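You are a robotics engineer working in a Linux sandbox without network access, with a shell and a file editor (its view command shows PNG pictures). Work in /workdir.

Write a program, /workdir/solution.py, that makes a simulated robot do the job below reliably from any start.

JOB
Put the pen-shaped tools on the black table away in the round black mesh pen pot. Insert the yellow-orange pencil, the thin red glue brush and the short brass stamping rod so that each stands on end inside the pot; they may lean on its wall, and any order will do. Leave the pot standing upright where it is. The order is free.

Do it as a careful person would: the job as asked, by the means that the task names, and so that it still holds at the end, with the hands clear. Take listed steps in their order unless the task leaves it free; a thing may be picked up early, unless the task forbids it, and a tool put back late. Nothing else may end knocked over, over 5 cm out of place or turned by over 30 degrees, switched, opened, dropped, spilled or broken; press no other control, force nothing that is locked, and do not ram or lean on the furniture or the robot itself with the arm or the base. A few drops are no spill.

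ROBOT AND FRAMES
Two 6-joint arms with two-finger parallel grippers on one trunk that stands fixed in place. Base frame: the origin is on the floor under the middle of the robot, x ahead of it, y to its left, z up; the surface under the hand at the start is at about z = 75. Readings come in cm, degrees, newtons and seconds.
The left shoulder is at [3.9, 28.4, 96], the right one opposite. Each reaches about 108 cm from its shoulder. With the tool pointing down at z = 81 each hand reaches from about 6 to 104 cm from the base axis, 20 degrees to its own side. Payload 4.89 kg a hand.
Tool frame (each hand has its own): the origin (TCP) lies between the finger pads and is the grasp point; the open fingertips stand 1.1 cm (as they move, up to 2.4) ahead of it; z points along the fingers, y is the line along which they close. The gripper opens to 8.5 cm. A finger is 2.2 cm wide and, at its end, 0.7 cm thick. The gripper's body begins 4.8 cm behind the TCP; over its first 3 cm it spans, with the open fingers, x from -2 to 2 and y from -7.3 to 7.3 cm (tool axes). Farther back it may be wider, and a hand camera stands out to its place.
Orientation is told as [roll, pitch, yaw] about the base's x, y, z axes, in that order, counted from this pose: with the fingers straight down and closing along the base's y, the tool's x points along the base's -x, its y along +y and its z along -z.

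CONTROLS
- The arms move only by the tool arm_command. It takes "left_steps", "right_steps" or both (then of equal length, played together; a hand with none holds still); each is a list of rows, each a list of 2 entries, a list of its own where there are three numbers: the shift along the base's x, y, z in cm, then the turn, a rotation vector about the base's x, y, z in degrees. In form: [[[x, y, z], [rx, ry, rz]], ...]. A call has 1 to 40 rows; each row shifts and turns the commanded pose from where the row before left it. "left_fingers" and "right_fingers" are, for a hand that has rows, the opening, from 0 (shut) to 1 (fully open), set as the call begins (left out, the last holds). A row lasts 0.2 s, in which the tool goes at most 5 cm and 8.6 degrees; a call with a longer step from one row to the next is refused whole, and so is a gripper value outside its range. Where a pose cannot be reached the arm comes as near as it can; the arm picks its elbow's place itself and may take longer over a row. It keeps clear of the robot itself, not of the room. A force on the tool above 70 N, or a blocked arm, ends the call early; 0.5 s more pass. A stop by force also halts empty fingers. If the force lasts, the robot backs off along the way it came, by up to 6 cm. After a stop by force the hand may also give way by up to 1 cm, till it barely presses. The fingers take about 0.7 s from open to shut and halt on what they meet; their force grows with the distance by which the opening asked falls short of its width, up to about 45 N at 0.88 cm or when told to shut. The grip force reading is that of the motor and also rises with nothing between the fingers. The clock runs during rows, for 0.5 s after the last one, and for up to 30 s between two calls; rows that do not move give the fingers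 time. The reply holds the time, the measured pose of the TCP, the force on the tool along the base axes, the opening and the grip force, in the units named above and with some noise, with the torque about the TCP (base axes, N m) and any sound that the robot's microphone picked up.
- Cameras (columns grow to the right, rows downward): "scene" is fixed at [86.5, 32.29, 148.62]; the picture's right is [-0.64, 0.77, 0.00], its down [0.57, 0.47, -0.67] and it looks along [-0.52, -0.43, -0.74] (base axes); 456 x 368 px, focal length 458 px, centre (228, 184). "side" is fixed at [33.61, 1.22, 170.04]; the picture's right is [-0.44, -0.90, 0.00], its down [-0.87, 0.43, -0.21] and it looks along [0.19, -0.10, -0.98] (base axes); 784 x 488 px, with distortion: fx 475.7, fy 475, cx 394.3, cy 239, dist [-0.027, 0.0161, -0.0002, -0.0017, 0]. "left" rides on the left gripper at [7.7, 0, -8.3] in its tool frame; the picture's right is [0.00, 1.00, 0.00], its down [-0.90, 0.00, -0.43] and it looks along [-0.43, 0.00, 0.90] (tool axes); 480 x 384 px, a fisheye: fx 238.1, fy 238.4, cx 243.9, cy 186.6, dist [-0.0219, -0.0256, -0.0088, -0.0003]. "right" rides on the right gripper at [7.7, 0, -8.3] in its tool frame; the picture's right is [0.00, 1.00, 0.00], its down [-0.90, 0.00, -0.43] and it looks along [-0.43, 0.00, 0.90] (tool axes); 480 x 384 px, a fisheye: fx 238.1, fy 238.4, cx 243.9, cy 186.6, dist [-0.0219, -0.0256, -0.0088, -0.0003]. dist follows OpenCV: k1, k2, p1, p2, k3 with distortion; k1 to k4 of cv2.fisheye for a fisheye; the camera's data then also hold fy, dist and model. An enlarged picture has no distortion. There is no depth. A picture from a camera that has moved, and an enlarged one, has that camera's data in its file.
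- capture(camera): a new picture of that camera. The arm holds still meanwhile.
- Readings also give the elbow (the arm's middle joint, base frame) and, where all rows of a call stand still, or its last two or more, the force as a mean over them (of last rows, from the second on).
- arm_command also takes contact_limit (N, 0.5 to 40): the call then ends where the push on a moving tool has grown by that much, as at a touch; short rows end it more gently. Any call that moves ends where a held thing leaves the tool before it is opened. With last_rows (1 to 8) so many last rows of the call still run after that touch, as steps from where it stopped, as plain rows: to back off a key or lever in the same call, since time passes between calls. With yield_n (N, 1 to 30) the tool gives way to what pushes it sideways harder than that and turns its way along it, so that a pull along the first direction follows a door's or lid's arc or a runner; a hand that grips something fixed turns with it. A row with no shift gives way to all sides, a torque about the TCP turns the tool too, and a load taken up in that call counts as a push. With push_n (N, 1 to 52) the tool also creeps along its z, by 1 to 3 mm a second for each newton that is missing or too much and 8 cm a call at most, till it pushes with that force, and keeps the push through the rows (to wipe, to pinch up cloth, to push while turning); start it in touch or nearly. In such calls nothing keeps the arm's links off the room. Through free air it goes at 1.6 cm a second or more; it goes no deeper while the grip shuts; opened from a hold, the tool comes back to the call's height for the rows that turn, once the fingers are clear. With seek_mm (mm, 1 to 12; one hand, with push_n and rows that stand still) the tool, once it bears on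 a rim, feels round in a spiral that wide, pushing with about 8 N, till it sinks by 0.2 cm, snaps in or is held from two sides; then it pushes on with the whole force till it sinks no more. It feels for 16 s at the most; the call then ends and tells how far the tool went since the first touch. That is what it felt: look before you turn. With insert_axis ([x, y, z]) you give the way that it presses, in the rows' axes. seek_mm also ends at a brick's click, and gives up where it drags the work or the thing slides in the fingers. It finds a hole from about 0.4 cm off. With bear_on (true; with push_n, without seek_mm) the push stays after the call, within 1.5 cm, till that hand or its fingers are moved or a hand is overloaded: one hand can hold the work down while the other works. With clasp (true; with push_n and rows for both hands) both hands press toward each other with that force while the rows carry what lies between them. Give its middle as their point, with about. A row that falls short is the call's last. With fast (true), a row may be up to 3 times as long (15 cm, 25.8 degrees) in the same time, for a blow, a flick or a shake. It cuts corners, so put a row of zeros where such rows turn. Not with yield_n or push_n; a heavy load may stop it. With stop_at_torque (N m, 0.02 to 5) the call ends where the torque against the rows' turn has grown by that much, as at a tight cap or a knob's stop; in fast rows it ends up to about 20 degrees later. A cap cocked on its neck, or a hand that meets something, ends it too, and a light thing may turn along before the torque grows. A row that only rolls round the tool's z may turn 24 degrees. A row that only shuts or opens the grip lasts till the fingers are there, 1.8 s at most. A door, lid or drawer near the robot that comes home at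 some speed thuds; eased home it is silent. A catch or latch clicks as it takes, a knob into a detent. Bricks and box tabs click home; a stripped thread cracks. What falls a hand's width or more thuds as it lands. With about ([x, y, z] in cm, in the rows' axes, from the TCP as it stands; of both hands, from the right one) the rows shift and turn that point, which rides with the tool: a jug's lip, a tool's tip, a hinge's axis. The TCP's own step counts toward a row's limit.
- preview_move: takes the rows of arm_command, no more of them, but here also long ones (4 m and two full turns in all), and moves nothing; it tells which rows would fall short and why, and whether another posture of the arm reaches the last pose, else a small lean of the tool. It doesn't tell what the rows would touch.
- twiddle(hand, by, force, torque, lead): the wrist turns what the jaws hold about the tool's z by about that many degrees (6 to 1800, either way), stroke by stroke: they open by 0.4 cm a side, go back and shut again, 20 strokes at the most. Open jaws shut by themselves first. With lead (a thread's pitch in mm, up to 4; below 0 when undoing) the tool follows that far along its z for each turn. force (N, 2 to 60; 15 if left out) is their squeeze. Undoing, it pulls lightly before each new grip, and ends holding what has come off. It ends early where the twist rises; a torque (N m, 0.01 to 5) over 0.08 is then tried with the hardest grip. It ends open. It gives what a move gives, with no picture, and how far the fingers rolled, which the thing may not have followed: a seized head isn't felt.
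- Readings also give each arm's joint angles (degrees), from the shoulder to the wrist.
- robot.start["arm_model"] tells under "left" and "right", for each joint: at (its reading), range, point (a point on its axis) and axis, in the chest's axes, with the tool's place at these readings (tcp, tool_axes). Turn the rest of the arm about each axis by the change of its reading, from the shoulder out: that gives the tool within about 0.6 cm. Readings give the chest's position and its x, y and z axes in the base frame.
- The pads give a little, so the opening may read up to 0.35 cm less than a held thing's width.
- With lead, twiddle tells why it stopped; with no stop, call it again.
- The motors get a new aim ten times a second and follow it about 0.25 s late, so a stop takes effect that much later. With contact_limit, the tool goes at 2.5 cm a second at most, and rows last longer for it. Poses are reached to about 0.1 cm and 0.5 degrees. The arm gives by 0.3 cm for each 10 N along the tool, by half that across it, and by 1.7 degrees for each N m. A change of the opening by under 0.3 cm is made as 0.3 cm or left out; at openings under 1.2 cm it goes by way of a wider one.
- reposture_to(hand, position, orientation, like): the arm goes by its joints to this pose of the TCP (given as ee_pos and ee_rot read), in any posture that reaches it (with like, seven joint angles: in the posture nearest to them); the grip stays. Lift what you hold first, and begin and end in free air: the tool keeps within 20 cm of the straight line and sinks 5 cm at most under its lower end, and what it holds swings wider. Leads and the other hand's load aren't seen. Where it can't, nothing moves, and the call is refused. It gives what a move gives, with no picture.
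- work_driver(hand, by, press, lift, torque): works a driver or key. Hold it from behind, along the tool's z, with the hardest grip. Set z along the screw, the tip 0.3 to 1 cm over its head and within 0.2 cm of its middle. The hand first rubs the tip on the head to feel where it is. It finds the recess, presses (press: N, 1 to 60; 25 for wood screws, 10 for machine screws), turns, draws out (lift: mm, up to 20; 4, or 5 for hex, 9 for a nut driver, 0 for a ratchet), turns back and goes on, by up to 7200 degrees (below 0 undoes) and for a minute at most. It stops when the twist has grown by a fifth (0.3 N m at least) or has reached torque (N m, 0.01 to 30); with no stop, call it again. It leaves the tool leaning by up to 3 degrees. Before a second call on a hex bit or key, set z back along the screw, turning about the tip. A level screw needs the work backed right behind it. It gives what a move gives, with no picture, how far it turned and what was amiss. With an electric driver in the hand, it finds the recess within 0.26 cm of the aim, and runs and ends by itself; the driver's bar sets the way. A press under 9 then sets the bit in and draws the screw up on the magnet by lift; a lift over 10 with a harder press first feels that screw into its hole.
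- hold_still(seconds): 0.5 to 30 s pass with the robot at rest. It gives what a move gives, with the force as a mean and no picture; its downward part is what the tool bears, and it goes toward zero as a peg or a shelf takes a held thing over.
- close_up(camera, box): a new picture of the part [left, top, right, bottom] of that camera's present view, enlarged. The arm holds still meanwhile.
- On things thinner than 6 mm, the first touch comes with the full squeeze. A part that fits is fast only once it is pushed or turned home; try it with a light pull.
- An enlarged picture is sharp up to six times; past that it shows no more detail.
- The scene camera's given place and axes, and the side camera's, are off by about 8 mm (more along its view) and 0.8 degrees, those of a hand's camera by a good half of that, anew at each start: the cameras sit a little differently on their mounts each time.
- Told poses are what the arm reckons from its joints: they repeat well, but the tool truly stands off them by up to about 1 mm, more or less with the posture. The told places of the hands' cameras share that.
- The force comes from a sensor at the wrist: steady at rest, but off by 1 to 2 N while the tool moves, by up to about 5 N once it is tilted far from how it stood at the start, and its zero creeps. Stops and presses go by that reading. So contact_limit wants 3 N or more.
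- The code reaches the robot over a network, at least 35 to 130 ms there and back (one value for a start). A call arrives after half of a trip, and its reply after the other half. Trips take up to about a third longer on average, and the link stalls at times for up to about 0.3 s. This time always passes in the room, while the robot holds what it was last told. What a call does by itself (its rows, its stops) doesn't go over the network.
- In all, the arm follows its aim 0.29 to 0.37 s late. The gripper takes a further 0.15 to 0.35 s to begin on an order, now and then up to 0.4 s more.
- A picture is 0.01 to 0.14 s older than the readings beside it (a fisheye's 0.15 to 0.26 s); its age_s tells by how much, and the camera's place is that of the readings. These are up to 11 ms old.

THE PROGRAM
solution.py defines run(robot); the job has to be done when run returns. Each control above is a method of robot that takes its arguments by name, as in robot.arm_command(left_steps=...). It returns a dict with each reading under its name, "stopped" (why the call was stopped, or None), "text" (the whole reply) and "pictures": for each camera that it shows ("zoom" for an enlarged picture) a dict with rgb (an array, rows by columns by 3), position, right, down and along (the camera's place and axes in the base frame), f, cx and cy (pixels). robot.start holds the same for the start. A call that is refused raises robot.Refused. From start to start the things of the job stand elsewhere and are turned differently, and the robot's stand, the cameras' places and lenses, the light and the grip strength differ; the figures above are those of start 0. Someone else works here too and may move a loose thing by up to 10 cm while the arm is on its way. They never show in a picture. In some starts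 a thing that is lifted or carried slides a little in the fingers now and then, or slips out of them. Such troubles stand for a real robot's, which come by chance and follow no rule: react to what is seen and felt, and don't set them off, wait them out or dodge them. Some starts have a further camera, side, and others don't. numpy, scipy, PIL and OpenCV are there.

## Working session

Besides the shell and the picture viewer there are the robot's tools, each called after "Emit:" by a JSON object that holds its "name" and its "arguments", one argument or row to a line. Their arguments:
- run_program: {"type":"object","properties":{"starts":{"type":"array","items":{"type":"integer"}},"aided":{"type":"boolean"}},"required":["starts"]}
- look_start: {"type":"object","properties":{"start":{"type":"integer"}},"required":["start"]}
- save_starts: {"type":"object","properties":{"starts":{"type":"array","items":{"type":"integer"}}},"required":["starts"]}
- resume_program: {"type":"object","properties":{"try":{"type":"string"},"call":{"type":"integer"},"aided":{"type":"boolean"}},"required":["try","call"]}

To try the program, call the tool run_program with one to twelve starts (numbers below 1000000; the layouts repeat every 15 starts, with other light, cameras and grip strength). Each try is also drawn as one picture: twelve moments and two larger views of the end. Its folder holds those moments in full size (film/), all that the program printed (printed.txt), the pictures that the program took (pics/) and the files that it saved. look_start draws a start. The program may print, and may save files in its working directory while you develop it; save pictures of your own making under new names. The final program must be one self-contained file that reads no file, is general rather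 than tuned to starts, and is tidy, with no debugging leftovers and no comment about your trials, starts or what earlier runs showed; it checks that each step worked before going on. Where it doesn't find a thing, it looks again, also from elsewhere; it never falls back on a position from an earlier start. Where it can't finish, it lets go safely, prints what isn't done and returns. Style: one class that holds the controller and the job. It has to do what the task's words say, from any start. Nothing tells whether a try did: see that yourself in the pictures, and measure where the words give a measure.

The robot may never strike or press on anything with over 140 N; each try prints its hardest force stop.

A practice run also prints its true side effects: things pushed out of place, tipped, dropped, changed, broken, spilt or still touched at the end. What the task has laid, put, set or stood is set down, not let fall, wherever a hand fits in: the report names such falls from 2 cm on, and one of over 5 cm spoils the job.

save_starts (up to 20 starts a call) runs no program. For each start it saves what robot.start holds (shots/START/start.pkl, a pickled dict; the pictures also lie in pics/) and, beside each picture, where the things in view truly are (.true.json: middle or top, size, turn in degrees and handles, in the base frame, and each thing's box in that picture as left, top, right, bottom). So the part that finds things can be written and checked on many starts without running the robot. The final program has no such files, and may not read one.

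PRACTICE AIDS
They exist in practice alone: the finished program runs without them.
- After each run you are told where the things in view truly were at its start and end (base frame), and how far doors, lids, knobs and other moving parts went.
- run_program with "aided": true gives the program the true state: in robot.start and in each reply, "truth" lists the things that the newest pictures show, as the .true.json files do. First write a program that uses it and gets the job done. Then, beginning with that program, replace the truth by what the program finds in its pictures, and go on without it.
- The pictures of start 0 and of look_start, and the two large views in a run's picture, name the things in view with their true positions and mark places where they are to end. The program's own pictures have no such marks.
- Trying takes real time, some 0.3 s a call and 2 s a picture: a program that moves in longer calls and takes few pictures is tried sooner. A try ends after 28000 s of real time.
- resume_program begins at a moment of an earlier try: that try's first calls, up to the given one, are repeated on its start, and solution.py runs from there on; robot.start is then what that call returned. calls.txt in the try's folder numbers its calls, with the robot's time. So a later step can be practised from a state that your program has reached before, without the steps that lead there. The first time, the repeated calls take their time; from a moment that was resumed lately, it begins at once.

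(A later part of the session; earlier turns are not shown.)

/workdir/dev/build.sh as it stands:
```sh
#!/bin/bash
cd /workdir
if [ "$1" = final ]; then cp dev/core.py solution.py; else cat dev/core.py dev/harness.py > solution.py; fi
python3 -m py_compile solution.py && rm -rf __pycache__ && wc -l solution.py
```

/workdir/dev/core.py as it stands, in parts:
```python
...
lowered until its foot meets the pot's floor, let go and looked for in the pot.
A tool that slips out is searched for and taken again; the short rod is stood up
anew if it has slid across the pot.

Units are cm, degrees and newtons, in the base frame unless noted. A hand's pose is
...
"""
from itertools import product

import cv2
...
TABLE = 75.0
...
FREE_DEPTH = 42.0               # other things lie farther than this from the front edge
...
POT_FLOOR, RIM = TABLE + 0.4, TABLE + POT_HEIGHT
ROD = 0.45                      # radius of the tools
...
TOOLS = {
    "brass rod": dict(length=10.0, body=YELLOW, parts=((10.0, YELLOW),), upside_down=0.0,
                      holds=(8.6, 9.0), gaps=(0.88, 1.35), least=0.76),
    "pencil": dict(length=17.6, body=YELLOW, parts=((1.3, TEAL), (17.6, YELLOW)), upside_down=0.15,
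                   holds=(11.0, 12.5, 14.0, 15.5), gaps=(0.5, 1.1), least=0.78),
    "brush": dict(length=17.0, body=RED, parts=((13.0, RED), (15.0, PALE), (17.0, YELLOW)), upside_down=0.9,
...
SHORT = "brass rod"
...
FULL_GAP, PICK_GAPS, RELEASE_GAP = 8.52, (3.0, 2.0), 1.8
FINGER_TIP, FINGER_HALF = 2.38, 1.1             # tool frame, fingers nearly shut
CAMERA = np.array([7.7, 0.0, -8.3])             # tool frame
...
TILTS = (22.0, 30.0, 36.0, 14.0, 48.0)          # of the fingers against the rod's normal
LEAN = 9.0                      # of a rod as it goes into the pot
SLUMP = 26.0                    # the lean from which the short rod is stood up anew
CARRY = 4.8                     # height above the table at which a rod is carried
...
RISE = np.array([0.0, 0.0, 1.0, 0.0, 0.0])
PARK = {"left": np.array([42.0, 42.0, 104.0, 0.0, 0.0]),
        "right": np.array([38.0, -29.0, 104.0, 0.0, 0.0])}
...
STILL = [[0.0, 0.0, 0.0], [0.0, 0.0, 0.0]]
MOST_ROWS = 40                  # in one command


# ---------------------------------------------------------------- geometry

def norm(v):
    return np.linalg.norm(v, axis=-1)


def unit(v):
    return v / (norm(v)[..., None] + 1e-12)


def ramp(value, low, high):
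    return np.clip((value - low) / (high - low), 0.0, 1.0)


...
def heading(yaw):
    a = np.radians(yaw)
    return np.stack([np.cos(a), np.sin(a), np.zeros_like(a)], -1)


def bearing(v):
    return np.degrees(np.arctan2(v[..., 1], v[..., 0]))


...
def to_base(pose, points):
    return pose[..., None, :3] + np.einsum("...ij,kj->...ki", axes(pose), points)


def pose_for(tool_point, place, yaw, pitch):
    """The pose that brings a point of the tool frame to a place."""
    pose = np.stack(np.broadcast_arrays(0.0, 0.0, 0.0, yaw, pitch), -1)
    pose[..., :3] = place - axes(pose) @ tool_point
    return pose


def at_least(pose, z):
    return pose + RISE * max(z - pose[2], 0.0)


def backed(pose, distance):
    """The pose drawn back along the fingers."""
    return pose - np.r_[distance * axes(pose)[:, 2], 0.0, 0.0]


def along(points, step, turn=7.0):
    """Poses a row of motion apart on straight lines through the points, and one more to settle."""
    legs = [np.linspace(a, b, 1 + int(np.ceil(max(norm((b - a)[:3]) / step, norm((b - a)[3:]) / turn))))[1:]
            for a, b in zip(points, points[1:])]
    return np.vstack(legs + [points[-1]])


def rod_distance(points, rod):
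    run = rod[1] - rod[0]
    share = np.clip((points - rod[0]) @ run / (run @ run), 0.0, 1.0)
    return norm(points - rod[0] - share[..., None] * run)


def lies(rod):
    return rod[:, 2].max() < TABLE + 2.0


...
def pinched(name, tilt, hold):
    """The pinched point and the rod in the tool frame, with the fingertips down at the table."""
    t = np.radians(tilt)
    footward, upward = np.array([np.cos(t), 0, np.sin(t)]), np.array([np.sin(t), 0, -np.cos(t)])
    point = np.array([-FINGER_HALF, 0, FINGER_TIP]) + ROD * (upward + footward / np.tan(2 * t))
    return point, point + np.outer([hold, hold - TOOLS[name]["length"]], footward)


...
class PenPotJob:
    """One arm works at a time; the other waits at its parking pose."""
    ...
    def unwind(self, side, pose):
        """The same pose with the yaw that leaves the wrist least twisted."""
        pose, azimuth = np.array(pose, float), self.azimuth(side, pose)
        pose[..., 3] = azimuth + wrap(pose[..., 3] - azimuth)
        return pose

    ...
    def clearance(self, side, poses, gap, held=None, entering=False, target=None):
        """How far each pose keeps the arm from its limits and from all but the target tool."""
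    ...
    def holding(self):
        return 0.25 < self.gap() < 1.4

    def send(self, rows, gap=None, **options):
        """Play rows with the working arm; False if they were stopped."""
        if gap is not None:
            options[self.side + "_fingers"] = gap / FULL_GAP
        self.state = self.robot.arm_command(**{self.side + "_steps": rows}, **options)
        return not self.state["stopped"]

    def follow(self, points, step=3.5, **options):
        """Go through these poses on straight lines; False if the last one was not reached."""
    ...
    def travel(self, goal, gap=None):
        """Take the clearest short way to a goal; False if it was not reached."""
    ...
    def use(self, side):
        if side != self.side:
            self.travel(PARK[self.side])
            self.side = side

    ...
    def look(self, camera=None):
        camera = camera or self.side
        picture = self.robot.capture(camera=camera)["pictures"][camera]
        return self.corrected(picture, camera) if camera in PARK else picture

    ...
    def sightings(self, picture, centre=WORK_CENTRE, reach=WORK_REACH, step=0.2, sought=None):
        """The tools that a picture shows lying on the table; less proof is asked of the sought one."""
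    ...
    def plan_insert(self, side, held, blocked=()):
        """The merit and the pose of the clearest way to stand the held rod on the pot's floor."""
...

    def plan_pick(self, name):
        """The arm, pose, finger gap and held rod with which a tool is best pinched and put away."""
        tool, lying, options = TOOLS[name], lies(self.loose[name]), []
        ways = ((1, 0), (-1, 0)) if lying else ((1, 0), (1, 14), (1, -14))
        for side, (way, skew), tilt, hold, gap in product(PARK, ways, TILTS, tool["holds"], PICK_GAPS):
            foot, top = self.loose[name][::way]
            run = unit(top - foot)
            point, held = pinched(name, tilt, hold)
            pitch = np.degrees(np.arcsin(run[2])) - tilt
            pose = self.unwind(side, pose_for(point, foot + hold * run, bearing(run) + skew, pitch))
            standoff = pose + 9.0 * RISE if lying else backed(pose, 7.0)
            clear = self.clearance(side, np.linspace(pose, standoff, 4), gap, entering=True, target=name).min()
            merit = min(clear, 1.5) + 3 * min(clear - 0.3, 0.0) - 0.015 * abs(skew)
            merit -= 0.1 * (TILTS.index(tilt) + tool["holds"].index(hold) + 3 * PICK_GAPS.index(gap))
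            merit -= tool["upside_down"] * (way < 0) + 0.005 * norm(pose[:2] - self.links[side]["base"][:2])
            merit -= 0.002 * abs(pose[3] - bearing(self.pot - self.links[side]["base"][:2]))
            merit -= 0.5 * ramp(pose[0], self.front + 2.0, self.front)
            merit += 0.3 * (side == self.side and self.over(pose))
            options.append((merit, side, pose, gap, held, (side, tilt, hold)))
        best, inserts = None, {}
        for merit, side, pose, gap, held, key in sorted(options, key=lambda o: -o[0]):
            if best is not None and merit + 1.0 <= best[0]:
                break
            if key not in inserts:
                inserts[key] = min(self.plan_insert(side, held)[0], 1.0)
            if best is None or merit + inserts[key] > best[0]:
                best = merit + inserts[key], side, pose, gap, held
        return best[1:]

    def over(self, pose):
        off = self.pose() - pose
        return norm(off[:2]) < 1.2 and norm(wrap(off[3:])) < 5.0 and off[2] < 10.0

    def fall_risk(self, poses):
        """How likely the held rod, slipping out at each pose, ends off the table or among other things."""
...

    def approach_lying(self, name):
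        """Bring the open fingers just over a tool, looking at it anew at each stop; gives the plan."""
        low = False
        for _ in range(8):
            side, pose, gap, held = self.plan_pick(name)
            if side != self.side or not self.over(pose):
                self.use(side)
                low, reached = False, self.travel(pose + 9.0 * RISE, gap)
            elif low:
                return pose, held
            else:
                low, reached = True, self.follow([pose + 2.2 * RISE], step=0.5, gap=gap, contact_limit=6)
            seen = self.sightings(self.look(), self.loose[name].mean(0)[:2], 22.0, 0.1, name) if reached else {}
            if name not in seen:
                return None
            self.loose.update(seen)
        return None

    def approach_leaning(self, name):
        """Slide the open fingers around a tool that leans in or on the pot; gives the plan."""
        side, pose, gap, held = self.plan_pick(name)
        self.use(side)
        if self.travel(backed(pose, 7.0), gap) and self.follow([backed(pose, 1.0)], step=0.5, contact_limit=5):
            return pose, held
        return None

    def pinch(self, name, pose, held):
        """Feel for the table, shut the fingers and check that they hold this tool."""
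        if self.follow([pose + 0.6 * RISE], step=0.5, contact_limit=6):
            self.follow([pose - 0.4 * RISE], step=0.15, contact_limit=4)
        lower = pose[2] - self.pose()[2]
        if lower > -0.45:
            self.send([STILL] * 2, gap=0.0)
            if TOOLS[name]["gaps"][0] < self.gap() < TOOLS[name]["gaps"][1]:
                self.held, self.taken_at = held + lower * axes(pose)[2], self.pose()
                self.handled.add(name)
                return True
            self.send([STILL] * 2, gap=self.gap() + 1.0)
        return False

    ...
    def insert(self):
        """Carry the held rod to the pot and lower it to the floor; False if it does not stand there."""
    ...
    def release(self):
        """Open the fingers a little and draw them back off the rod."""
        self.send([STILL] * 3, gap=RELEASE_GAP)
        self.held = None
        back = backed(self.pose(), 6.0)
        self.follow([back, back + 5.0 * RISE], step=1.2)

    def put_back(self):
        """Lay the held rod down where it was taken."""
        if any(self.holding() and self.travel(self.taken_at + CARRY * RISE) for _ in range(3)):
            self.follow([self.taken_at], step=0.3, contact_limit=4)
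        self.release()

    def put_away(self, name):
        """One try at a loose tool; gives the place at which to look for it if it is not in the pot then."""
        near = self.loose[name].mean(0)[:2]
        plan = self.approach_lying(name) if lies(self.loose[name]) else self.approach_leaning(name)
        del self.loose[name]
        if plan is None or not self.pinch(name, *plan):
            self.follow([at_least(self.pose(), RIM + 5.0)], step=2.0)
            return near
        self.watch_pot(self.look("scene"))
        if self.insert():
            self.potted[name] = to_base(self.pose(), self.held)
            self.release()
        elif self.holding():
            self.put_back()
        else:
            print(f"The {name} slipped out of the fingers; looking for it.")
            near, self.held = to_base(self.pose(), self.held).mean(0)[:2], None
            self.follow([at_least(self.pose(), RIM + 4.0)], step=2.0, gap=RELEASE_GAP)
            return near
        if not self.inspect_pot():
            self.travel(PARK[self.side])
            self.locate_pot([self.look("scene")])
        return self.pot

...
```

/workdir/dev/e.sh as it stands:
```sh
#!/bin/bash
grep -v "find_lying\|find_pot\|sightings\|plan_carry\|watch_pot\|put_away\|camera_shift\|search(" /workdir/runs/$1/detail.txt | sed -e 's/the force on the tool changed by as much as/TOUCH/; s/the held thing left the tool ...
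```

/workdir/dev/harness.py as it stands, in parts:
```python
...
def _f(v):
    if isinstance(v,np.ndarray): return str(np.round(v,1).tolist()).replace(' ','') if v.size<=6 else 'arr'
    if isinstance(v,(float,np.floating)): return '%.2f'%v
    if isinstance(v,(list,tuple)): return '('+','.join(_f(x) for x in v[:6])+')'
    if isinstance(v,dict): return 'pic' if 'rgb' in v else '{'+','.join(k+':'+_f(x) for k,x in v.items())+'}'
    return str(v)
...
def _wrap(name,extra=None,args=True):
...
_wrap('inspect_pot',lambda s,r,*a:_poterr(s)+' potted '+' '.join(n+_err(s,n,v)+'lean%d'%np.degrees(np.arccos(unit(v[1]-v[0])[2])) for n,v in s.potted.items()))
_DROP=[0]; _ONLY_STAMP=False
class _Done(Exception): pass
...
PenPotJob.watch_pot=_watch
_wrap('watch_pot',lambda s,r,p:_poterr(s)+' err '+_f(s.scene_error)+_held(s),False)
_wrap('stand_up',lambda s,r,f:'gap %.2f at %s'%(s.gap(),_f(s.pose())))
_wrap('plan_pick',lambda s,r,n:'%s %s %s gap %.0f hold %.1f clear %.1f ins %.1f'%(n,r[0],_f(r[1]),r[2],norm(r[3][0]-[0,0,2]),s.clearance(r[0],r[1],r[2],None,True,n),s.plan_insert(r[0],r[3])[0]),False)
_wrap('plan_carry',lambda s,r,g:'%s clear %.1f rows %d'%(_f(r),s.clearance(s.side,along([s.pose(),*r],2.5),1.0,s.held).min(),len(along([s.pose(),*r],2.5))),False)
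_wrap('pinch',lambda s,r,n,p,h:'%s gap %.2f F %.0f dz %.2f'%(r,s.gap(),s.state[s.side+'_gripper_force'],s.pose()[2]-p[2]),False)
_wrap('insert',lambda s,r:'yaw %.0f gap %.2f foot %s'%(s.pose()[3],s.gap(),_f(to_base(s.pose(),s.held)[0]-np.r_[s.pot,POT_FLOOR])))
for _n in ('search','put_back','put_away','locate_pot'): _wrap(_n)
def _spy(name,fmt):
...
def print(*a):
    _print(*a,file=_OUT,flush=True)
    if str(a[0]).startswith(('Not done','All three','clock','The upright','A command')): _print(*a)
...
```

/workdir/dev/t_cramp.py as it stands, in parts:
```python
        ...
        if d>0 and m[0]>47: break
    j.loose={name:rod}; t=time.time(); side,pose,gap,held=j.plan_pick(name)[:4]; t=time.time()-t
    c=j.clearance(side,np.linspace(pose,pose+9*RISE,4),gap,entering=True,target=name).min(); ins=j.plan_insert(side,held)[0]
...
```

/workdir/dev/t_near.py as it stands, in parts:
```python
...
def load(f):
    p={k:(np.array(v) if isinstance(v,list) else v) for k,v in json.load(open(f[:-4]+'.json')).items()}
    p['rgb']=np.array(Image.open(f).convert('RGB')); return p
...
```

```bash
cd /workdir && python3 - <<'E'
p='/workdir/dev/core.py'; s=open(p).read()
def rep(a,b):
    global s
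    assert s.count(a)==1,(a,s.count(a)); s=s.replace(a,b)
def between(a,b,new):
    global s
    i=s.index(a); k=s.index(b,i); s=s[:i]+new+s[k:]
rep("from itertools import product\n","from collections import namedtuple\nfrom itertools import product\n")
rep("""A tool that slips out is searched for and taken again; the short rod is stood up
anew if it has slid across the pot.
""","""A tool that slips out is searched for and taken again, one that lies cramped is first
laid aside, and the short rod is stood up anew if it has slid across the pot.
""")
rep("""LEAN = 9.0 ""","""ANYWHERE = np.array([0.5, 0.3, 0.7, 0.15, 0.85])    # holds to lay a tool aside, as shares of its length
LEAN = 9.0 """)
rep("""MOST_ROWS = 40                  # in one command
""","""MOST_ROWS = 40                  # in one command

# A way to pinch a tool. held: the rod in the tool frame; aside: good only for laying the tool aside.
Pick = namedtuple("Pick", "merit clear side pose gap held aside", defaults=(False,))
""")
between("    def plan_pick(self, name):","    def over(self, pose):",'''    def picks(self, name, rod, holds):
        """The ways to pinch a tool at these distances from its foot, the best first."""
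        lying, options = lies(rod), []
        ways = ((1, 0), (-1, 0)) if lying else ((1, 0), (1, 14), (1, -14))
        for side, (way, skew), tilt, (rank, hold), gap in product(PARK, ways, TILTS, enumerate(holds), PICK_GAPS):
            foot, top = rod[::way]
            run = unit(top - foot)
            point, held = pinched(name, tilt, hold)
            pitch = np.degrees(np.arcsin(run[2])) - tilt
            pose = self.unwind(side, pose_for(point, foot + hold * run, bearing(run) + skew, pitch))
            standoff = pose + 9.0 * RISE if lying else backed(pose, 7.0)
            clear = self.clearance(side, np.linspace(pose, standoff, 4), gap, entering=True, target=name).min()
            merit = min(clear, 1.5) + 3 * min(clear - 0.3, 0.0) - 0.015 * abs(skew)
            merit -= 0.1 * (TILTS.index(tilt) + rank + 3 * PICK_GAPS.index(gap))
            merit -= TOOLS[name]["upside_down"] * (way < 0) + 0.005 * norm(pose[:2] - self.links[side]["base"][:2])
            merit -= 0.002 * abs(pose[3] - bearing(self.pot - self.links[side]["base"][:2]))
            merit -= 0.5 * ramp(pose[0], self.front + 2.0, self.front)
            merit += 0.3 * (side == self.side and self.over(pose))
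            options.append(Pick(merit, clear, side, pose, gap, held))
        return sorted(options, key=lambda pick: -pick.merit)

    def plan_pick(self, name, aside=False):
        """The best pick to put a tool away with or, if that one has no room, to lay it aside with."""
        rod, best, inserts = self.loose[name], None, {}
        for pick in self.picks(name, rod, TOOLS[name]["holds"]):
            if best is not None and pick.merit + 1.0 <= best.merit:
                break
            grip = pick.side, pick.held.tobytes()
            if grip not in inserts:
                inserts[grip] = min(self.plan_insert(pick.side, pick.held)[0], 1.0)
            if best is None or pick.merit + inserts[grip] > best.merit:
                best = pick._replace(merit=pick.merit + inserts[grip])
        if lies(rod) and (aside or best.clear < 0.0):
            other = self.picks(name, rod, ANYWHERE * TOOLS[name]["length"])[0]
            if aside or other.clear > best.clear + 0.5:
                return other._replace(aside=True)
        return best

    def plan_aside(self, name):
        """A pose close by at which the held rod can be laid down with room to take it up again."""
        start = self.pose()

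        def merit(pose):
            way = along([start, pose], 2.0) + CARRY * RISE
            clear = self.clearance(self.side, np.vstack([way, pose]), RELEASE_GAP, self.held)
            later = self.picks(name, to_base(pose, self.held), TOOLS[name]["holds"][:1])[0]
            return np.minimum(clear - 1.0, 0.0).sum() + later.merit - 5 * self.fall_risk(way)[-1]

        return max((start + np.r_[far * heading(way), 0, 0] for far in (6, 12) for way in range(0, 360, 30)), key=merit)

''')
between("    def approach_lying(self, name):","    def pinch(self",'''    def approach_lying(self, name):
        """Bring the open fingers just over a tool, looking at it anew at each stop; gives the pick."""
        low = aside = False
        for _ in range(8):
            pick = self.plan_pick(name, aside)
            aside = pick.aside
            if pick.side != self.side or not self.over(pick.pose):
                self.use(pick.side)
                low, reached = False, self.travel(pick.pose + 9.0 * RISE, pick.gap)
            elif low:
                return pick
            else:
                low, reached = True, self.follow([pick.pose + 2.2 * RISE], step=0.5, gap=pick.gap, contact_limit=6)
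            seen = self.sightings(self.look(), self.loose[name].mean(0)[:2], 22.0, 0.1, name) if reached else {}
            if name not in seen:
                return None
            self.loose.update(seen)
        return None

    def approach_leaning(self, name):
        """Slide the open fingers around a tool that leans in or on the pot; gives the pick."""
        pick = self.plan_pick(name)
        self.use(pick.side)
        reached = self.travel(backed(pick.pose, 7.0), pick.gap)
        return pick if reached and self.follow([backed(pick.pose, 1.0)], step=0.5, contact_limit=5) else None

''')
between("    def put_back(self):","    def put_away(self",'''    def lay_down(self, pose):
        """Lay the held rod down with the hand at this pose."""
        if any(self.holding() and self.travel(pose + CARRY * RISE) for _ in range(3)):
            self.follow([pose], step=0.3, contact_limit=4)
        self.release()

    def lay_aside(self, name):
        """Move the held rod to where there is room; gives that place."""
        print(f"The {name} lies cramped; laying it aside first.")
        pose = self.plan_aside(name)
        place = to_base(pose, self.held).mean(0)[:2]
        self.follow([self.pose() + CARRY * RISE], step=1.5)
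        self.lay_down(pose)
        return place

''')
rep("""        plan = self.approach_lying(name) if""","""        pick = self.approach_lying(name) if""")
rep("""        if plan is None or not self.pinch(name, *plan):
            self.follow([at_least(self.pose(), RIM + 5.0)], step=2.0)
            return near
""","""        if pick is None or not self.pinch(name, pick.pose, pick.held):
            self.follow([at_least(self.pose(), RIM + 5.0)], step=2.0)
            return near
        if pick.aside:
            return self.lay_aside(name)
""")
s=s.replace("self.put_back()","self.lay_down(self.taken_at)")
open(p,'w').write(s)

p='/workdir/dev/harness.py'; s=open(p).read()
between("_wrap('plan_pick'","_wrap('plan_carry'","""_wrap('plan_pick',lambda s,r,n,*a:'%s %s %s gap %.0f hold %.1f clear %.1f ins %.1f %s'%(n,r.side,_f(r.pose),r.gap,norm(r.held[0]-[0,0,2]),r.clear,s.plan_insert(r.side,r.held)[0],'ASIDE'*r.aside),False)
_wrap('plan_aside',lambda s,r,n:'move %s'%_f(r-s.pose()),False)
""")
rep("'put_back'","'lay_down'")
rep("_wrap('watch_pot'","""_CRAMP=[1]
_oin=PenPotJob.insert
def _ins(self):
    if not _CRAMP[0]: return _oin(self)
    _CRAMP[0]-=1; g=np.random.default_rng(int(self.pot[0]*100)); start=self.pose(); keep=dict(self.loose)
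    for i in range(1500):
        m=np.r_[self.pot,TABLE+ROD]+g.uniform(5,15)*heading(g.uniform(0,360)); yaw=g.uniform(0,360)
        q=self.unwind(self.side,pose_for(self.held.mean(0),m,yaw,start[4])); q[2]=start[2]; rod=to_base(q,self.held)
        if m[0]<self.front+4 or m[0]>self.front+FREE_DEPTH-5: continue
        if self.clearance(self.side,np.array([q,q+5*RISE,backed(q,6)]),1.8,self.held).min()<-0.3: continue
        self.loose[SHORT]=rod; k=PenPotJob.plan_pick.__wrapped__(self,SHORT); del self.loose[SHORT]
        if k.aside: break
    else: q=None
    print('FORCED CRAMP',i,_f(q))
    if q is None: return _oin(self)
    self.follow([start+13*RISE]); self.lay_down(q); self.held=np.array([[0,0,1.],[0,0,2.]]); self.send([STILL]*3,gap=0.0); return False
PenPotJob.insert=_ins
_wrap('watch_pot'""")
open(p,'w').write(s)
E
awk 'length>120' dev/core.py; sed -i 's/j.plan_pick(name)\[:4\]/j.plan_pick(name)[2:6]/' dev/t_cramp.py
python3 - <<'E'
import numpy as np,sys,pickle,types,time
sys.path.insert(0,'/workdir/dev'); sys.dont_write_bytecode=True
from core import *
import final_v1 as old
POTS=[(59.2,7.2),(75.7,-20.2),(59.9,17),(78.7,-7.9),(57.4,-5.4),(75.8,6.5),(68,-3.6),(86.9,6.9),(70.2,-1.7),(58.2,-11.2),(83.6,19.8),(85.1,-15.8),(79.2,15.9),(65.3,-2.4),(68.2,4.8)]
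st=pickle.load(open('/workdir/shots/5/start.pkl','rb')); j=PenPotJob(types.SimpleNamespace(start=st)); o=old.PenPotJob(types.SimpleNamespace(start=st)); j.front,j.right=o.front,o.right=45.,-50.
g=np.random.default_rng(1); same=n=0
for i in range(400):
    name=SHORT if i%4 else list(TOOLS)[1+i%8//4]; L=TOOLS[name]['length']; j.pot=o.pot=np.array(POTS[g.integers(15)])
    while True:
        m=np.r_[j.pot,TABLE+ROD]+g.uniform(4,13)*heading(g.uniform(0,360)); rod=m+np.outer([-L/2,L/2],heading(g.uniform(0,360)))
        d=rod_distance(np.r_[j.pot,TABLE+ROD],rod)-4.45
        if d>0 and m[0]>47: break
    if i==1: j.pot=o.pot=np.array([75.8,6.5]); rod=np.array([[83.5,6.8,75.45],[89.9,-0.9,75.45]])
    j.loose={name:rod}; o.loose={name:rod}; j.held=None; j.side='left'; k=j.plan_pick(name); q=o.plan_pick(name)
    if not k.aside:
        n+=1; same+=np.allclose(k.pose,q[1]) and k.side==q[0] and k.gap==q[2]
        if k.clear<-0.5: print('still',name,j.pot,m.round(0),round(k.clear,1))
        continue
    oc=o.clearance(q[0],np.linspace(q[1],q[1]+9*RISE,4),q[2],entering=True,target=name).min()
    j.side=k.side; j.held=k.held; j.loose={}; j.pose=lambda:k.pose; t=time.time(); a=j.plan_aside(name); t=time.time()-t; del j.pose
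    j.loose={name:to_base(a,k.held)}; j.held=None; k2=j.plan_pick(name)
    print(name,j.pot,rod.mean(0)[:2].round(0),'old %.1f new %.1f'%(oc,k.clear),'move',(a-k.pose)[:2].round(0),'then %.1f %s %.1fs'%(k2.clear,k2.aside,t))
print(n,same)
E
```

```text
brass rod [75.8  6.5] [87.  3.] old -1.4 new 2.1 move [ -6. -10.] then 2.1 False 0.8s
brass rod [70.2 -1.7] [79.  0.] old -0.4 new 1.6 move [-6. 10.] then 2.7 False 0.8s
brass rod [86.9  6.9] [91. -4.] old -1.5 new 1.9 move [-10.  -6.] then 2.7 False 0.7s
brass rod [ 75.7 -20.2] [82. -9.] old -0.4 new 1.4 move [-10.   6.] then 2.7 False 0.8s
brass rod [83.6 19.8] [83. 14.] old -0.8 new 0.3 move [-10.  -6.] then 2.7 False 0.8s
brass rod [86.9  6.9] [95. -0.] old -1.3 new 0.5 move [-3. -5.] then 0.3 False 0.8s
brass rod [83.6 19.8] [96. 19.] old -0.4 new 2.9 move [ -6. -10.] then 2.7 False 0.8s
brass rod [83.6 19.8] [89. 11.] old -2.1 new 2.3 move [-10.  -6.] then 2.7 False 0.8s
brass rod [75.8  6.5] [83.  1.] old -0.6 new 2.3 move [  0. -12.] then 1.8 False 0.8s
pencil [78.7 -7.9] [ 87. -15.] old -0.7 new 1.5 move [-10.  -6.] then 3.7 False 0.6s
brass rod [78.7 -7.9] [ 88. -12.] old -1.2 new 0.5 move [ -6. -10.] then 1.2 False 0.7s
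brass rod [ 85.1 -15.8] [ 97. -15.] old -2.0 new 1.8 move [-6. 10.] then 2.6 False 0.8s
brass rod [70.2 -1.7] [82. -5.] old -0.5 new 2.5 move [ -6. -10.] then 1.5 False 0.7s
pencil [ 85.1 -15.8] [86. -9.] old -1.1 new 1.3 move [-10.   6.] then 3.7 False 0.7s
still brass rod [ 85.1 -15.8] [ 93. -19.  75.] -2.5
brass rod [79.2 15.9] [89. 14.] old -1.6 new 0.6 move [ 6. 10.] then 2.7 False 0.7s
brass rod [75.8  6.5] [86. -1.] old -0.5 new 2.6 move [-10.  -6.] then 2.3 False 0.8s
brass rod [79.2 15.9] [84. 17.] old -1.1 new 0.4 move [ 0. 12.] then 2.7 False 0.9s
brass rod [86.9  6.9] [92. 15.] old -2.2 new 1.6 move [-10.   6.] then 2.7 False 0.7s
pencil [78.7 -7.9] [85. -2.] old -0.7 new 2.5 move [-10.   6.] then 3.6 False 0.7s
brass rod [83.6 19.8] [91. 30.] old -0.1 new 2.9 move [-10.   6.] then 2.3 False 0.6s
brass rod [75.8  6.5] [88. 10.] old -0.3 new 1.6 move [-6. 10.] then 2.6 False 0.8s
379 379
```

```bash
cd /workdir && python3 - <<'E'
p='/workdir/dev/core.py'; s=open(p).read()
def rep(a,b):
    global s
    assert s.count(a)==1,(a,s.count(a)); s=s.replace(a,b)
def between(a,b,new):
    global s
    i=s.index(a); k=s.index(b,i); s=s[:i]+new+s[k:]
between("        def merit(pose):\n            way = along([start, pose]","    def over(self",'''        def merit(pose):
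            way, rod = along([start, pose], 2.0) + CARRY * RISE, to_base(pose, self.held)
            clear = self.clearance(self.side, np.vstack([way, pose]), RELEASE_GAP, self.held)
            later = self.picks(name, rod, TOOLS[name]["holds"][:1])[0]
            too_deep = max(rod[:, 0].max() - self.front - FREE_DEPTH, 0.0)
            return np.minimum(clear - 1.0, 0.0).sum() + later.merit - too_deep - 5 * self.fall_risk(way)[-1]

        moves = [np.r_[far * heading(way), 0.0, 0.0] for far in (6, 12, 18) for way in range(0, 360, 30)]
        return max(start + moves, key=merit)

''')
open(p,'w').write(s)
p='/workdir/dev/harness.py'; s=open(p).read()
between("_CRAMP=[1]","_wrap('watch_pot'","""_CRAMP=[1]
_opp=PenPotJob.plan_pick; _opa=PenPotJob.plan_aside
PenPotJob.plan_pick=lambda self,name,aside=False: _opp(self,name,aside or bool(_CRAMP[0]))
def _aside(self,name):
    if not _CRAMP[0]: return _opa(self,name)
    _CRAMP[0]-=1; g=np.random.default_rng(int(self.pot[0]*100)); start=self.pose(); found=[]
    for i in range(1500):
        m=np.r_[self.pot,TABLE+ROD]+g.uniform(5,15)*heading(g.uniform(0,360)); yaw=g.uniform(0,360)
        q=self.unwind(self.side,pose_for(self.held.mean(0),m,yaw,start[4])); q[2]=start[2]; rod=to_base(q,self.held)
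        if m[0]<self.front+4 or rod[:,0].max()>self.front+FREE_DEPTH+2: continue
        if self.clearance(self.side,np.array([q,q+5*RISE,backed(q,6)]),1.8,self.held).min()<0.1: continue
        c=max(k.clear for k in self.picks(name,rod,(8.6,))); found.append((c,i,q))
        if c<-0.7 or len(found)>220: break
    c,i,q=min(found); print('FORCED CRAMP',i,_f(c),_f(q))
    return q
PenPotJob.plan_aside=_aside
""")
rep("_ONLY_STAMP=False","_ONLY_STAMP=True")
open(p,'w').write(s)
E
awk 'length>120' dev/core.py; dev/build.sh
```

```text
1066 solution.py
```

Emit:
{"name": "run_program", "arguments": {
  "starts": [1,3,5,7,10,12],
  "aided": true
}}

```text
start 1: the program ran to its end; ended at 242 s after 125 calls; force stops 0; side effects: none; picture: runs/020_start1/film.png
truly, at the start (base frame, cm): brass flower stamp middle [55.8, 14.2, 75.5], turned -3.0 degrees; pen pot top [75.7, -20.2, 75.4], turned 151.0 degrees; glue brush middle [51.5, -35.7, 75.5], turned 134.0 degrees; pencil middle [84.9, -25.7, 75.4], turned 88.0 degrees; pen pot middle [75.7, -20.2, 79.9], turned 151.0 degrees; tape backing scrap middle [93.8, -0.1, 75.0], its own corners [[92.2, 0.1, 75.0], [92.3, -0.8, 75.0], [95.2, -0.3, 75.0], [95.0, 0.4, 75.0]], 100% lying open; leather card holder middle [95.6, 21.8, 75.1], turned -69.0 degrees; mallet middle [93.1, -9.6, 75.7], turned -177.0 degrees; four-prong pricking iron middle [102.1, 11.1, 75.2], turned -37.0 degrees; clear ruler middle [95.0, 31.2, 75.2], turned 151.0 degrees
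truly, at the end (base frame, cm): brass flower stamp middle [55.7, 13.8, 75.5], turned -2.0 degrees; pen pot top [75.7, -20.2, 75.4], turned 151.0 degrees; glue brush middle [51.5, -35.7, 75.5], turned 134.0 degrees; pencil middle [84.9, -25.7, 75.4], turned 88.0 degrees
clock ['[55.7, 13.8, 75.5] LEAN 89', '[84.9, -25.7, 75.4] LEAN 89', '[51.5, -35.7, 75.5] LEAN 88'] 242.2 pictures 36

start 3: the program ran to its end; ended at 268 s after 131 calls; force stops 0; side effects: none; picture: runs/020_start3/film.png
truly, at the start (base frame, cm): brass flower stamp middle [75.3, 6.0, 75.5], turned 156.0 degrees; pen pot top [78.7, -7.9, 75.4], turned 136.0 degrees; glue brush middle [65.9, -15.8, 75.5], turned 118.0 degrees; pencil middle [84.9, -28.9, 75.4], turned -58.0 degrees; pen pot middle [78.7, -7.9, 79.9], turned 136.0 degrees; metal bowl middle [102.0, -31.8, 77.1], turned -90.0 degrees
truly, at the end (base frame, cm): brass flower stamp middle [79.1, 14.0, 75.5], turned 147.0 degrees; pen pot top [78.7, -7.9, 75.4], turned 136.0 degrees; glue brush middle [65.9, -15.8, 75.5], turned 118.0 degrees; pencil middle [84.9, -28.9, 75.4], turned -58.0 degrees
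clock ['[79.1, 14.0, 75.5] LEAN 89', '[84.9, -28.9, 75.4] LEAN 89', '[65.9, -15.8, 75.5] LEAN 88'] 267.5 pictures 39

start 5: the program ran to its end; ended at 235 s after 125 calls; force stops 0; side effects: none; picture: runs/020_start5/film.png
truly, at the start (base frame, cm): brass flower stamp middle [72.7, 34.5, 75.5], turned -132.0 degrees; pen pot top [75.8, 6.5, 75.4], turned 174.0 degrees; glue brush middle [84.2, -31.1, 75.5], turned -7.0 degrees; pencil middle [80.3, -8.2, 75.4], turned 26.0 degrees; pen pot middle [75.8, 6.5, 79.9], turned 174.0 degrees; clear ruler middle [100.0, 31.2, 75.2], turned 151.0 degrees; leather card holder middle [100.6, 21.7, 75.1], turned -69.0 degrees; lining cloth middle [100.2, 44.4, 75.6], its own corners [[84.0, 62.6, 75.0], [81.1, 47.0, 75.0], [107.2, 26.2, 75.1], [116.8, 46.5, 75.6]], 100% lying open; double-sided tape roll middle [94.1, 55.6, 75.8], turned -90.0 degrees; metal bowl middle [102.0, -26.8, 77.1], turned -90.0 degrees; tape backing scrap middle [98.8, -0.1, 75.0], its own corners [[97.2, 0.0, 75.0], [97.3, -0.8, 75.0], [100.2, -0.3, 75.0], [100.0, 0.4, 75.0]], 100% lying open
truly, at the end (base frame, cm): brass flower stamp middle [72.7, 34.5, 75.5], turned -132.0 degrees; pen pot top [75.8, 6.5, 75.4], turned 174.0 degrees; glue brush middle [84.2, -31.1, 75.5], turned -7.0 degrees; pencil middle [80.3, -8.2, 75.4], turned 26.0 degrees
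clock ['[72.7, 34.5, 75.5] LEAN 89', '[80.3, -8.2, 75.4] LEAN 89', '[84.2, -31.1, 75.5] LEAN 88'] 234.9 pictures 36

start 7: the program ran to its end; ended at 227 s after 127 calls; force stops 0; side effects: none; picture: runs/020_start7/film.png
truly, at the start (base frame, cm): brass flower stamp middle [68.3, 26.2, 75.5], turned -55.0 degrees; pen pot top [86.9, 6.9, 75.4], turned -100.0 degrees; glue brush middle [68.4, -43.0, 75.5], turned -152.0 degrees; pencil middle [58.1, -19.9, 75.4], turned -160.0 degrees; pen pot middle [86.9, 6.9, 79.9], turned -100.0 degrees
truly, at the end (base frame, cm): brass flower stamp middle [68.1, 26.1, 75.5], turned -54.0 degrees; pen pot top [86.9, 6.9, 75.4], turned -100.0 degrees; glue brush middle [68.4, -43.0, 75.5], turned -152.0 degrees; pencil middle [58.1, -19.9, 75.4], turned -160.0 degrees
clock ['[68.1, 26.1, 75.5] LEAN 89', '[58.1, -19.9, 75.4] LEAN 89', '[68.4, -43.0, 75.5] LEAN 88'] 226.7 pictures 37

start 10: the program ran to its end; ended at 274 s after 145 calls; force stops 0; side effects: none; picture: runs/020_start10/film.png
truly, at the start (base frame, cm): brass flower stamp middle [69.5, 32.6, 75.5], turned -113.0 degrees; pen pot top [83.6, 19.8, 75.4], turned 13.0 degrees; glue brush middle [79.0, -31.2, 75.5], turned -44.0 degrees; pencil middle [80.6, 0.6, 75.4], turned -87.0 degrees; pen pot middle [83.6, 19.8, 79.9], turned 13.0 degrees; metal bowl middle [97.0, -21.8, 77.1], turned -90.0 degrees
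truly, at the end (base frame, cm): brass flower stamp middle [69.9, 32.4, 75.5], turned -116.0 degrees; pen pot top [83.6, 19.8, 75.4], turned 13.0 degrees; glue brush middle [79.0, -31.2, 75.5], turned -44.0 degrees; pencil middle [80.6, 0.6, 75.4], turned -87.0 degrees
clock ['[69.9, 32.4, 75.5] LEAN 89', '[80.6, 0.6, 75.4] LEAN 89', '[79.0, -31.2, 75.5] LEAN 88'] 273.5 pictures 46

start 12: the program ran to its end; ended at 280 s after 157 calls; force stops 0; side effects: none; picture: runs/020_start12/film.png
truly, at the start (base frame, cm): brass flower stamp middle [66.4, 29.1, 75.5], turned 103.0 degrees; pen pot top [79.2, 15.9, 75.4], turned 49.0 degrees; glue brush middle [58.3, -25.3, 75.5], turned -46.0 degrees; pencil middle [66.2, -7.8, 75.4], turned 81.0 degrees; metal bowl middle [92.0, -26.8, 77.1], turned -90.0 degrees; pen pot middle [79.2, 15.9, 79.9], turned 49.0 degrees; mallet middle [88.1, -9.6, 75.7], turned -177.0 degrees; clear ruler middle [90.0, 31.2, 75.2], turned 151.0 degrees; lining cloth middle [90.2, 44.4, 75.6], its own corners [[74.0, 62.6, 75.0], [71.1, 47.0, 75.0], [97.2, 26.2, 75.1], [106.8, 46.5, 75.6]], 100% lying open; double-sided tape roll middle [84.1, 55.6, 75.8], turned -90.0 degrees; tape backing scrap middle [98.6, -19.9, 75.0], its own corners [[97.7, -18.8, 75.0], [98.8, -21.1, 75.0], [99.3, -20.8, 75.0], [98.3, -18.7, 75.0]], 100% lying open; leather card holder middle [90.6, 21.7, 75.1], turned -69.0 degrees; tape backing scrap middle [88.8, -0.1, 75.0], its own corners [[87.2, 0.0, 75.0], [87.3, -0.8, 75.0], [90.2, -0.3, 75.0], [90.0, 0.4, 75.0]], 100% lying open
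truly, at the end (base frame, cm): brass flower stamp middle [66.0, 29.0, 75.5], turned 102.0 degrees; pen pot top [79.2, 15.9, 75.4], turned 49.0 degrees; glue brush middle [58.3, -25.3, 75.5], turned -46.0 degrees; pencil middle [66.2, -7.8, 75.4], turned 81.0 degrees
clock ['[66.0, 29.0, 75.5] LEAN 89', '[66.2, -7.8, 75.4] LEAN 89', '[58.3, -25.3, 75.5] LEAN 88'] 279.9 pictures 52
```

```bash
cd /workdir && dev/e.sh 020_start5 170 | head -24; dev/e.sh 020_start3 170 | grep -v "gap . hold" | head -24
```

```text
  16.1 survey ->  front 52.2 right -49.8 shift {left:[0.0,-0.2,-0.3],right:[-0.2,-0.1,-0.2]} [#3]
  21.3 inspect_pot() -> True pot [-0.1,-0.2] potted  [#5]
  21.3 locate_pot((pic,pic,pic,pic)) -> True  [#5]
  21.3  stamp left [72.7,34.7,77.6,48.2,-22.0] gap 3 hold 4.6 clear 3.7 ins -5.7 ASIDE [#5]
  29.6  stamp left [73.0,34.9,77.6,48.0,-22.0] gap 3 hold 4.6 clear 3.7 ins -5.7 ASIDE [#6]
  34.2  stamp left [73.1,34.9,77.6,47.8,-22.0] gap 3 hold 4.6 clear 3.7 ins -5.7 ASIDE [#7]
  38.6  row 7 (left hand): TOUCH w gap 3.04 at [73.0,34.9,77.6,47.7,-22.1] [#7]
  41.7 pinch ->  False gap 1.79 F 0 dz 0.03 [#7]
  46.5  stamp left [72.9,34.7,77.6,48.1,-22.0] gap 3 hold 4.6 clear 3.7 ins -5.7 ASIDE [#8]
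  49.9  stamp left [73.0,34.9,77.6,47.7,-22.0] gap 3 hold 4.6 clear 3.7 ins -5.7 ASIDE [#9]
  54.4  stamp left [73.1,34.9,77.6,47.9,-22.0] gap 3 hold 4.6 clear 3.7 ins -5.7 ASIDE [#10]
  59.0  row 8 (left hand): TOUCH w gap 3.04 at [73.1,34.9,77.6,48.1,-22.0] [#10]
  62.2 pinch ->  False gap 1.79 F 0 dz 0.05 [#10]
  67.0  stamp left [73.0,34.8,77.6,47.9,-22.0] gap 3 hold 4.6 clear 3.7 ins -5.7 ASIDE [#11]
  70.3  stamp left [73.0,34.9,77.6,48.0,-22.0] gap 3 hold 4.6 clear 3.7 ins -5.7 ASIDE [#12]
  74.8  stamp left [73.1,34.9,77.6,48.3,-22.0] gap 3 hold 4.6 clear 3.7 ins -5.7 ASIDE [#13]
  79.3  row 7 (left hand): TOUCH w gap 3.04 at [73.0,34.9,77.6,48.2,-22.0] [#13]
  82.6 pinch ->  False gap 1.82 F 0 dz 0.02 [#13]
  87.4  stamp left [72.9,34.8,77.6,48.4,-22.0] gap 3 hold 4.6 clear 3.7 ins -5.7 ASIDE [#14]
  91.6  stamp left [73.0,34.9,77.6,48.3,-22.0] gap 3 hold 4.6 clear 3.7 ins -5.7 ASIDE [#15]
  96.3  stamp left [73.0,35.0,77.6,48.1,-22.0] gap 3 hold 4.6 clear 3.7 ins -5.7 ASIDE [#16]
 100.9  row 7 (left hand): TOUCH w gap 3.04 at [73.0,34.9,77.6,47.8,-22.1] [#16]
 104.0 pinch ->  False gap 1.79 F 0 dz 0.04 [#16]
 109.0  stamp left [72.9,34.9,77.6,48.6,-22.0] gap 3 hold 4.6 clear 3.7 ins -5.7 ASIDE [#17]
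  16.7 survey ->  front 52.2 right -55.5 shift {left:[-0.1,0.2,0.1],right:[-0.1,-0.1,-0.3]} [#3]
  21.7 inspect_pot() -> True pot [0.1,-0.4] potted  [#5]
  21.7 locate_pot((pic,pic,pic,pic)) -> True  [#5]
  48.7  row 8 (left hand): TOUCH w gap 2.99 at [79.8,13.8,77.6,-33.8,-22.1] [#9]
  51.9 pinch ->  False gap 1.79 F 0 dz 0.04 [#9]
  59.8 inspect_pot(stamp) -> True pot [0.0,-0.1] potted  [#11]
  75.5  row 7 (left hand): TOUCH w gap 2.99 at [79.8,13.8,77.6,-33.9,-22.1] [#13]
  78.7 pinch ->  False gap 1.79 F 0 dz 0.05 [#13]
  98.2  row 7 (left hand): TOUCH w gap 2.99 at [79.7,13.7,77.6,-34.0,-21.9] [#16]
 101.4 pinch ->  False gap 1.79 F 0 dz 0.05 [#16]
 121.3  row 8 (left hand): TOUCH w gap 2.99 at [79.7,13.7,77.6,-33.2,-21.9] [#19]
 124.9 pinch ->  False gap 1.79 F 0 dz 0.06 [#19]
 144.7  row 8 (left hand): TOUCH w gap 2.99 at [79.8,13.7,77.6,-33.0,-22.2] [#22]
 147.9 pinch ->  False gap 1.79 F 0 dz 0.05 [#22]
 167.7  row 8 (left hand): TOUCH w gap 2.99 at [79.7,13.7,77.6,-32.9,-21.7] [#25]
 170.7 pinch ->  False gap 1.79 F 0 dz 0.04 [#25]
 190.2  row 8 (left hand): TOUCH w gap 2.99 at [79.6,13.7,77.6,-32.7,-22.0] [#28]
 193.4 pinch ->  False gap 1.79 F 0 dz 0.06 [#28]
 212.9  row 7 (left hand): TOUCH w gap 2.99 at [79.6,13.7,77.6,-32.7,-22.0] [#31]
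 216.1 pinch ->  False gap 1.79 F 0 dz 0.04 [#31]
 235.7  row 8 (left hand): TOUCH w gap 2.99 at [79.7,13.6,77.6,-32.4,-21.8] [#34]
 238.9 pinch ->  False gap 1.79 F 0 dz 0.04 [#34]
 258.1  row 8 (left hand): TOUCH w gap 2.99 at [79.7,13.6,77.6,-32.3,-21.7] [#37]
 261.1 pinch ->  False gap 1.79 F 0 dz 0.04 [#37]
```

```bash
cd /workdir && python3 - <<'E'
p='/workdir/dev/core.py'; s=open(p).read()
def rep(a,b):
    global s
    assert s.count(a)==1,(a,s.count(a)); s=s.replace(a,b)
rep('''    def pinch(self, name, pose, held):
        """Feel for the table, shut the fingers and check that they hold this tool."""
''','''    def pinch(self, name, pick):
        """Feel for the table, shut the fingers and check that they hold this tool."""
        pose, (thinnest, thickest) = pick.pose, ANY_GAPS if pick.aside else TOOLS[name]["gaps"]
''')
rep('''            if TOOLS[name]["gaps"][0] < self.gap() < TOOLS[name]["gaps"][1]:
                self.held, self.taken_at = held + lower''','''            if thinnest < self.gap() < thickest:
                self.held, self.taken_at = pick.held + lower''')
rep("self.pinch(name, pick.pose, pick.held)","self.pinch(name, pick)")
rep("return 0.25 < self.gap() < 1.4","return ANY_GAPS[0] < self.gap() < ANY_GAPS[1]")
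rep("""FINGER_TIP, FINGER_HALF =""","""ANY_GAPS = (0.25, 1.4)                          # of fingers that hold any part of any tool
FINGER_TIP, FINGER_HALF =""")
open(p,'w').write(s)
p='/workdir/dev/harness.py'; s=open(p).read()
rep("_wrap('pinch',lambda s,r,n,p,h:","_wrap('pinch',lambda s,r,n,p:"); rep("s.pose()[2]-p[2])","s.pose()[2]-p.pose[2])")
open(p,'w').write(s)
E
awk 'length>120' dev/core.py; dev/build.sh
```

```text
1068 solution.py
```

Emit:
{"name": "run_program", "arguments": {
  "starts": [1,3,5,7,10],
  "aided": true
}}

```text
start 1: the program ran to its end; ended at 124 s after 59 calls; force stops 0; side effects: none; picture: runs/021_start1/film.png
truly, at the start (base frame, cm): brass flower stamp middle [55.8, 14.2, 75.5], turned -3.0 degrees; pen pot top [75.7, -20.2, 75.4], turned 151.0 degrees; glue brush middle [51.5, -35.7, 75.5], turned 134.0 degrees; pencil middle [84.9, -25.7, 75.4], turned 88.0 degrees; pen pot middle [75.7, -20.2, 79.9], turned 151.0 degrees; tape backing scrap middle [93.8, -0.1, 75.0], its own corners [[92.2, 0.1, 75.0], [92.3, -0.8, 75.0], [95.2, -0.3, 75.0], [95.0, 0.4, 75.0]], 100% lying open; leather card holder middle [95.6, 21.8, 75.1], turned -69.0 degrees; mallet middle [93.1, -9.6, 75.7], turned -177.0 degrees; four-prong pricking iron middle [102.1, 11.1, 75.2], turned -37.0 degrees; clear ruler middle [95.0, 31.2, 75.2], turned 151.0 degrees
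truly, at the end (base frame, cm): brass flower stamp middle [77.2, -22.0, 80.4], turned -43.0 degrees; pen pot top [75.7, -20.3, 75.4], turned 151.0 degrees; glue brush middle [51.5, -35.7, 75.5], turned 134.0 degrees; pencil middle [84.9, -25.7, 75.4], turned 88.0 degrees
clock ['[77.2, -22.0, 80.4] LEAN 11', '[84.9, -25.7, 75.4] LEAN 89', '[51.5, -35.7, 75.5] LEAN 88'] 123.7 pictures 20

start 3: the program ran to its end; ended at 153 s after 66 calls; force stops 0; side effects: none; picture: runs/021_start3/film.png
truly, at the start (base frame, cm): brass flower stamp middle [75.3, 6.0, 75.5], turned 156.0 degrees; pen pot top [78.7, -7.9, 75.4], turned 136.0 degrees; glue brush middle [65.9, -15.8, 75.5], turned 118.0 degrees; pencil middle [84.9, -28.9, 75.4], turned -58.0 degrees; pen pot middle [78.7, -7.9, 79.9], turned 136.0 degrees; metal bowl middle [102.0, -31.8, 77.1], turned -90.0 degrees
truly, at the end (base frame, cm): brass flower stamp middle [80.5, -9.1, 80.4], turned 147.0 degrees; pen pot top [78.7, -7.9, 75.4], turned 136.0 degrees; glue brush middle [65.9, -15.8, 75.5], turned 118.0 degrees; pencil middle [84.9, -28.9, 75.4], turned -58.0 degrees
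clock ['[80.5, -9.1, 80.4] LEAN 11', '[84.9, -28.9, 75.4] LEAN 89', '[65.9, -15.8, 75.5] LEAN 88'] 152.5 pictures 20

start 5: the program ran to its end; ended at 210 s after 99 calls; force stops 0; side effects: none; picture: runs/021_start5/film.png
truly, at the start (base frame, cm): brass flower stamp middle [72.7, 34.5, 75.5], turned -132.0 degrees; pen pot top [75.8, 6.5, 75.4], turned 174.0 degrees; glue brush middle [84.2, -31.1, 75.5], turned -7.0 degrees; pencil middle [80.3, -8.2, 75.4], turned 26.0 degrees; pen pot middle [75.8, 6.5, 79.9], turned 174.0 degrees; clear ruler middle [100.0, 31.2, 75.2], turned 151.0 degrees; leather card holder middle [100.6, 21.7, 75.1], turned -69.0 degrees; lining cloth middle [100.2, 44.4, 75.6], its own corners [[84.0, 62.6, 75.0], [81.1, 47.0, 75.0], [107.2, 26.2, 75.1], [116.8, 46.5, 75.6]], 100% lying open; double-sided tape roll middle [94.1, 55.6, 75.8], turned -90.0 degrees; metal bowl middle [102.0, -26.8, 77.1], turned -90.0 degrees; tape backing scrap middle [98.8, -0.1, 75.0], its own corners [[97.2, 0.0, 75.0], [97.3, -0.8, 75.0], [100.2, -0.3, 75.0], [100.0, 0.4, 75.0]], 100% lying open
truly, at the end (base frame, cm): brass flower stamp middle [77.8, 5.6, 80.4], turned 152.0 degrees; pen pot top [75.8, 6.5, 75.4], turned 175.0 degrees; glue brush middle [84.2, -31.1, 75.5], turned -7.0 degrees; pencil middle [80.3, -8.2, 75.4], turned 26.0 degrees
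clock ['[77.8, 5.6, 80.4] LEAN 6', '[80.3, -8.2, 75.4] LEAN 89', '[84.2, -31.1, 75.5] LEAN 88'] 209.6 pictures 33

start 7: the program ran to its end; ended at 164 s after 73 calls; force stops 0; side effects: none; picture: runs/021_start7/film.png
truly, at the start (base frame, cm): brass flower stamp middle [68.3, 26.2, 75.5], turned -55.0 degrees; pen pot top [86.9, 6.9, 75.4], turned -100.0 degrees; glue brush middle [68.4, -43.0, 75.5], turned -152.0 degrees; pencil middle [58.1, -19.9, 75.4], turned -160.0 degrees; pen pot middle [86.9, 6.9, 79.9], turned -100.0 degrees
truly, at the end (base frame, cm): brass flower stamp middle [88.9, 7.7, 80.4], turned -149.0 degrees; pen pot top [86.9, 6.9, 75.4], turned -100.0 degrees; glue brush middle [68.4, -43.0, 75.5], turned -152.0 degrees; pencil middle [58.1, -19.9, 75.4], turned -160.0 degrees
clock ['[88.9, 7.7, 80.4] LEAN 11', '[58.1, -19.9, 75.4] LEAN 89', '[68.4, -43.0, 75.5] LEAN 88'] 163.8 pictures 23

start 10: the program ran to its end; ended at 156 s after 70 calls; force stops 0; side effects: none; picture: runs/021_start10/film.png
truly, at the start (base frame, cm): brass flower stamp middle [69.5, 32.6, 75.5], turned -113.0 degrees; pen pot top [83.6, 19.8, 75.4], turned 13.0 degrees; glue brush middle [79.0, -31.2, 75.5], turned -44.0 degrees; pencil middle [80.6, 0.6, 75.4], turned -87.0 degrees; pen pot middle [83.6, 19.8, 79.9], turned 13.0 degrees; metal bowl middle [97.0, -21.8, 77.1], turned -90.0 degrees
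truly, at the end (base frame, cm): brass flower stamp middle [85.7, 21.6, 80.4], turned -134.0 degrees; pen pot top [83.7, 20.0, 75.4], turned 12.0 degrees; glue brush middle [79.0, -31.2, 75.5], turned -44.0 degrees; pencil middle [80.6, 0.6, 75.4], turned -87.0 degrees
clock ['[85.7, 21.6, 80.4] LEAN 11', '[80.6, 0.6, 75.4] LEAN 89', '[79.0, -31.2, 75.5] LEAN 88'] 156.2 pictures 22
```

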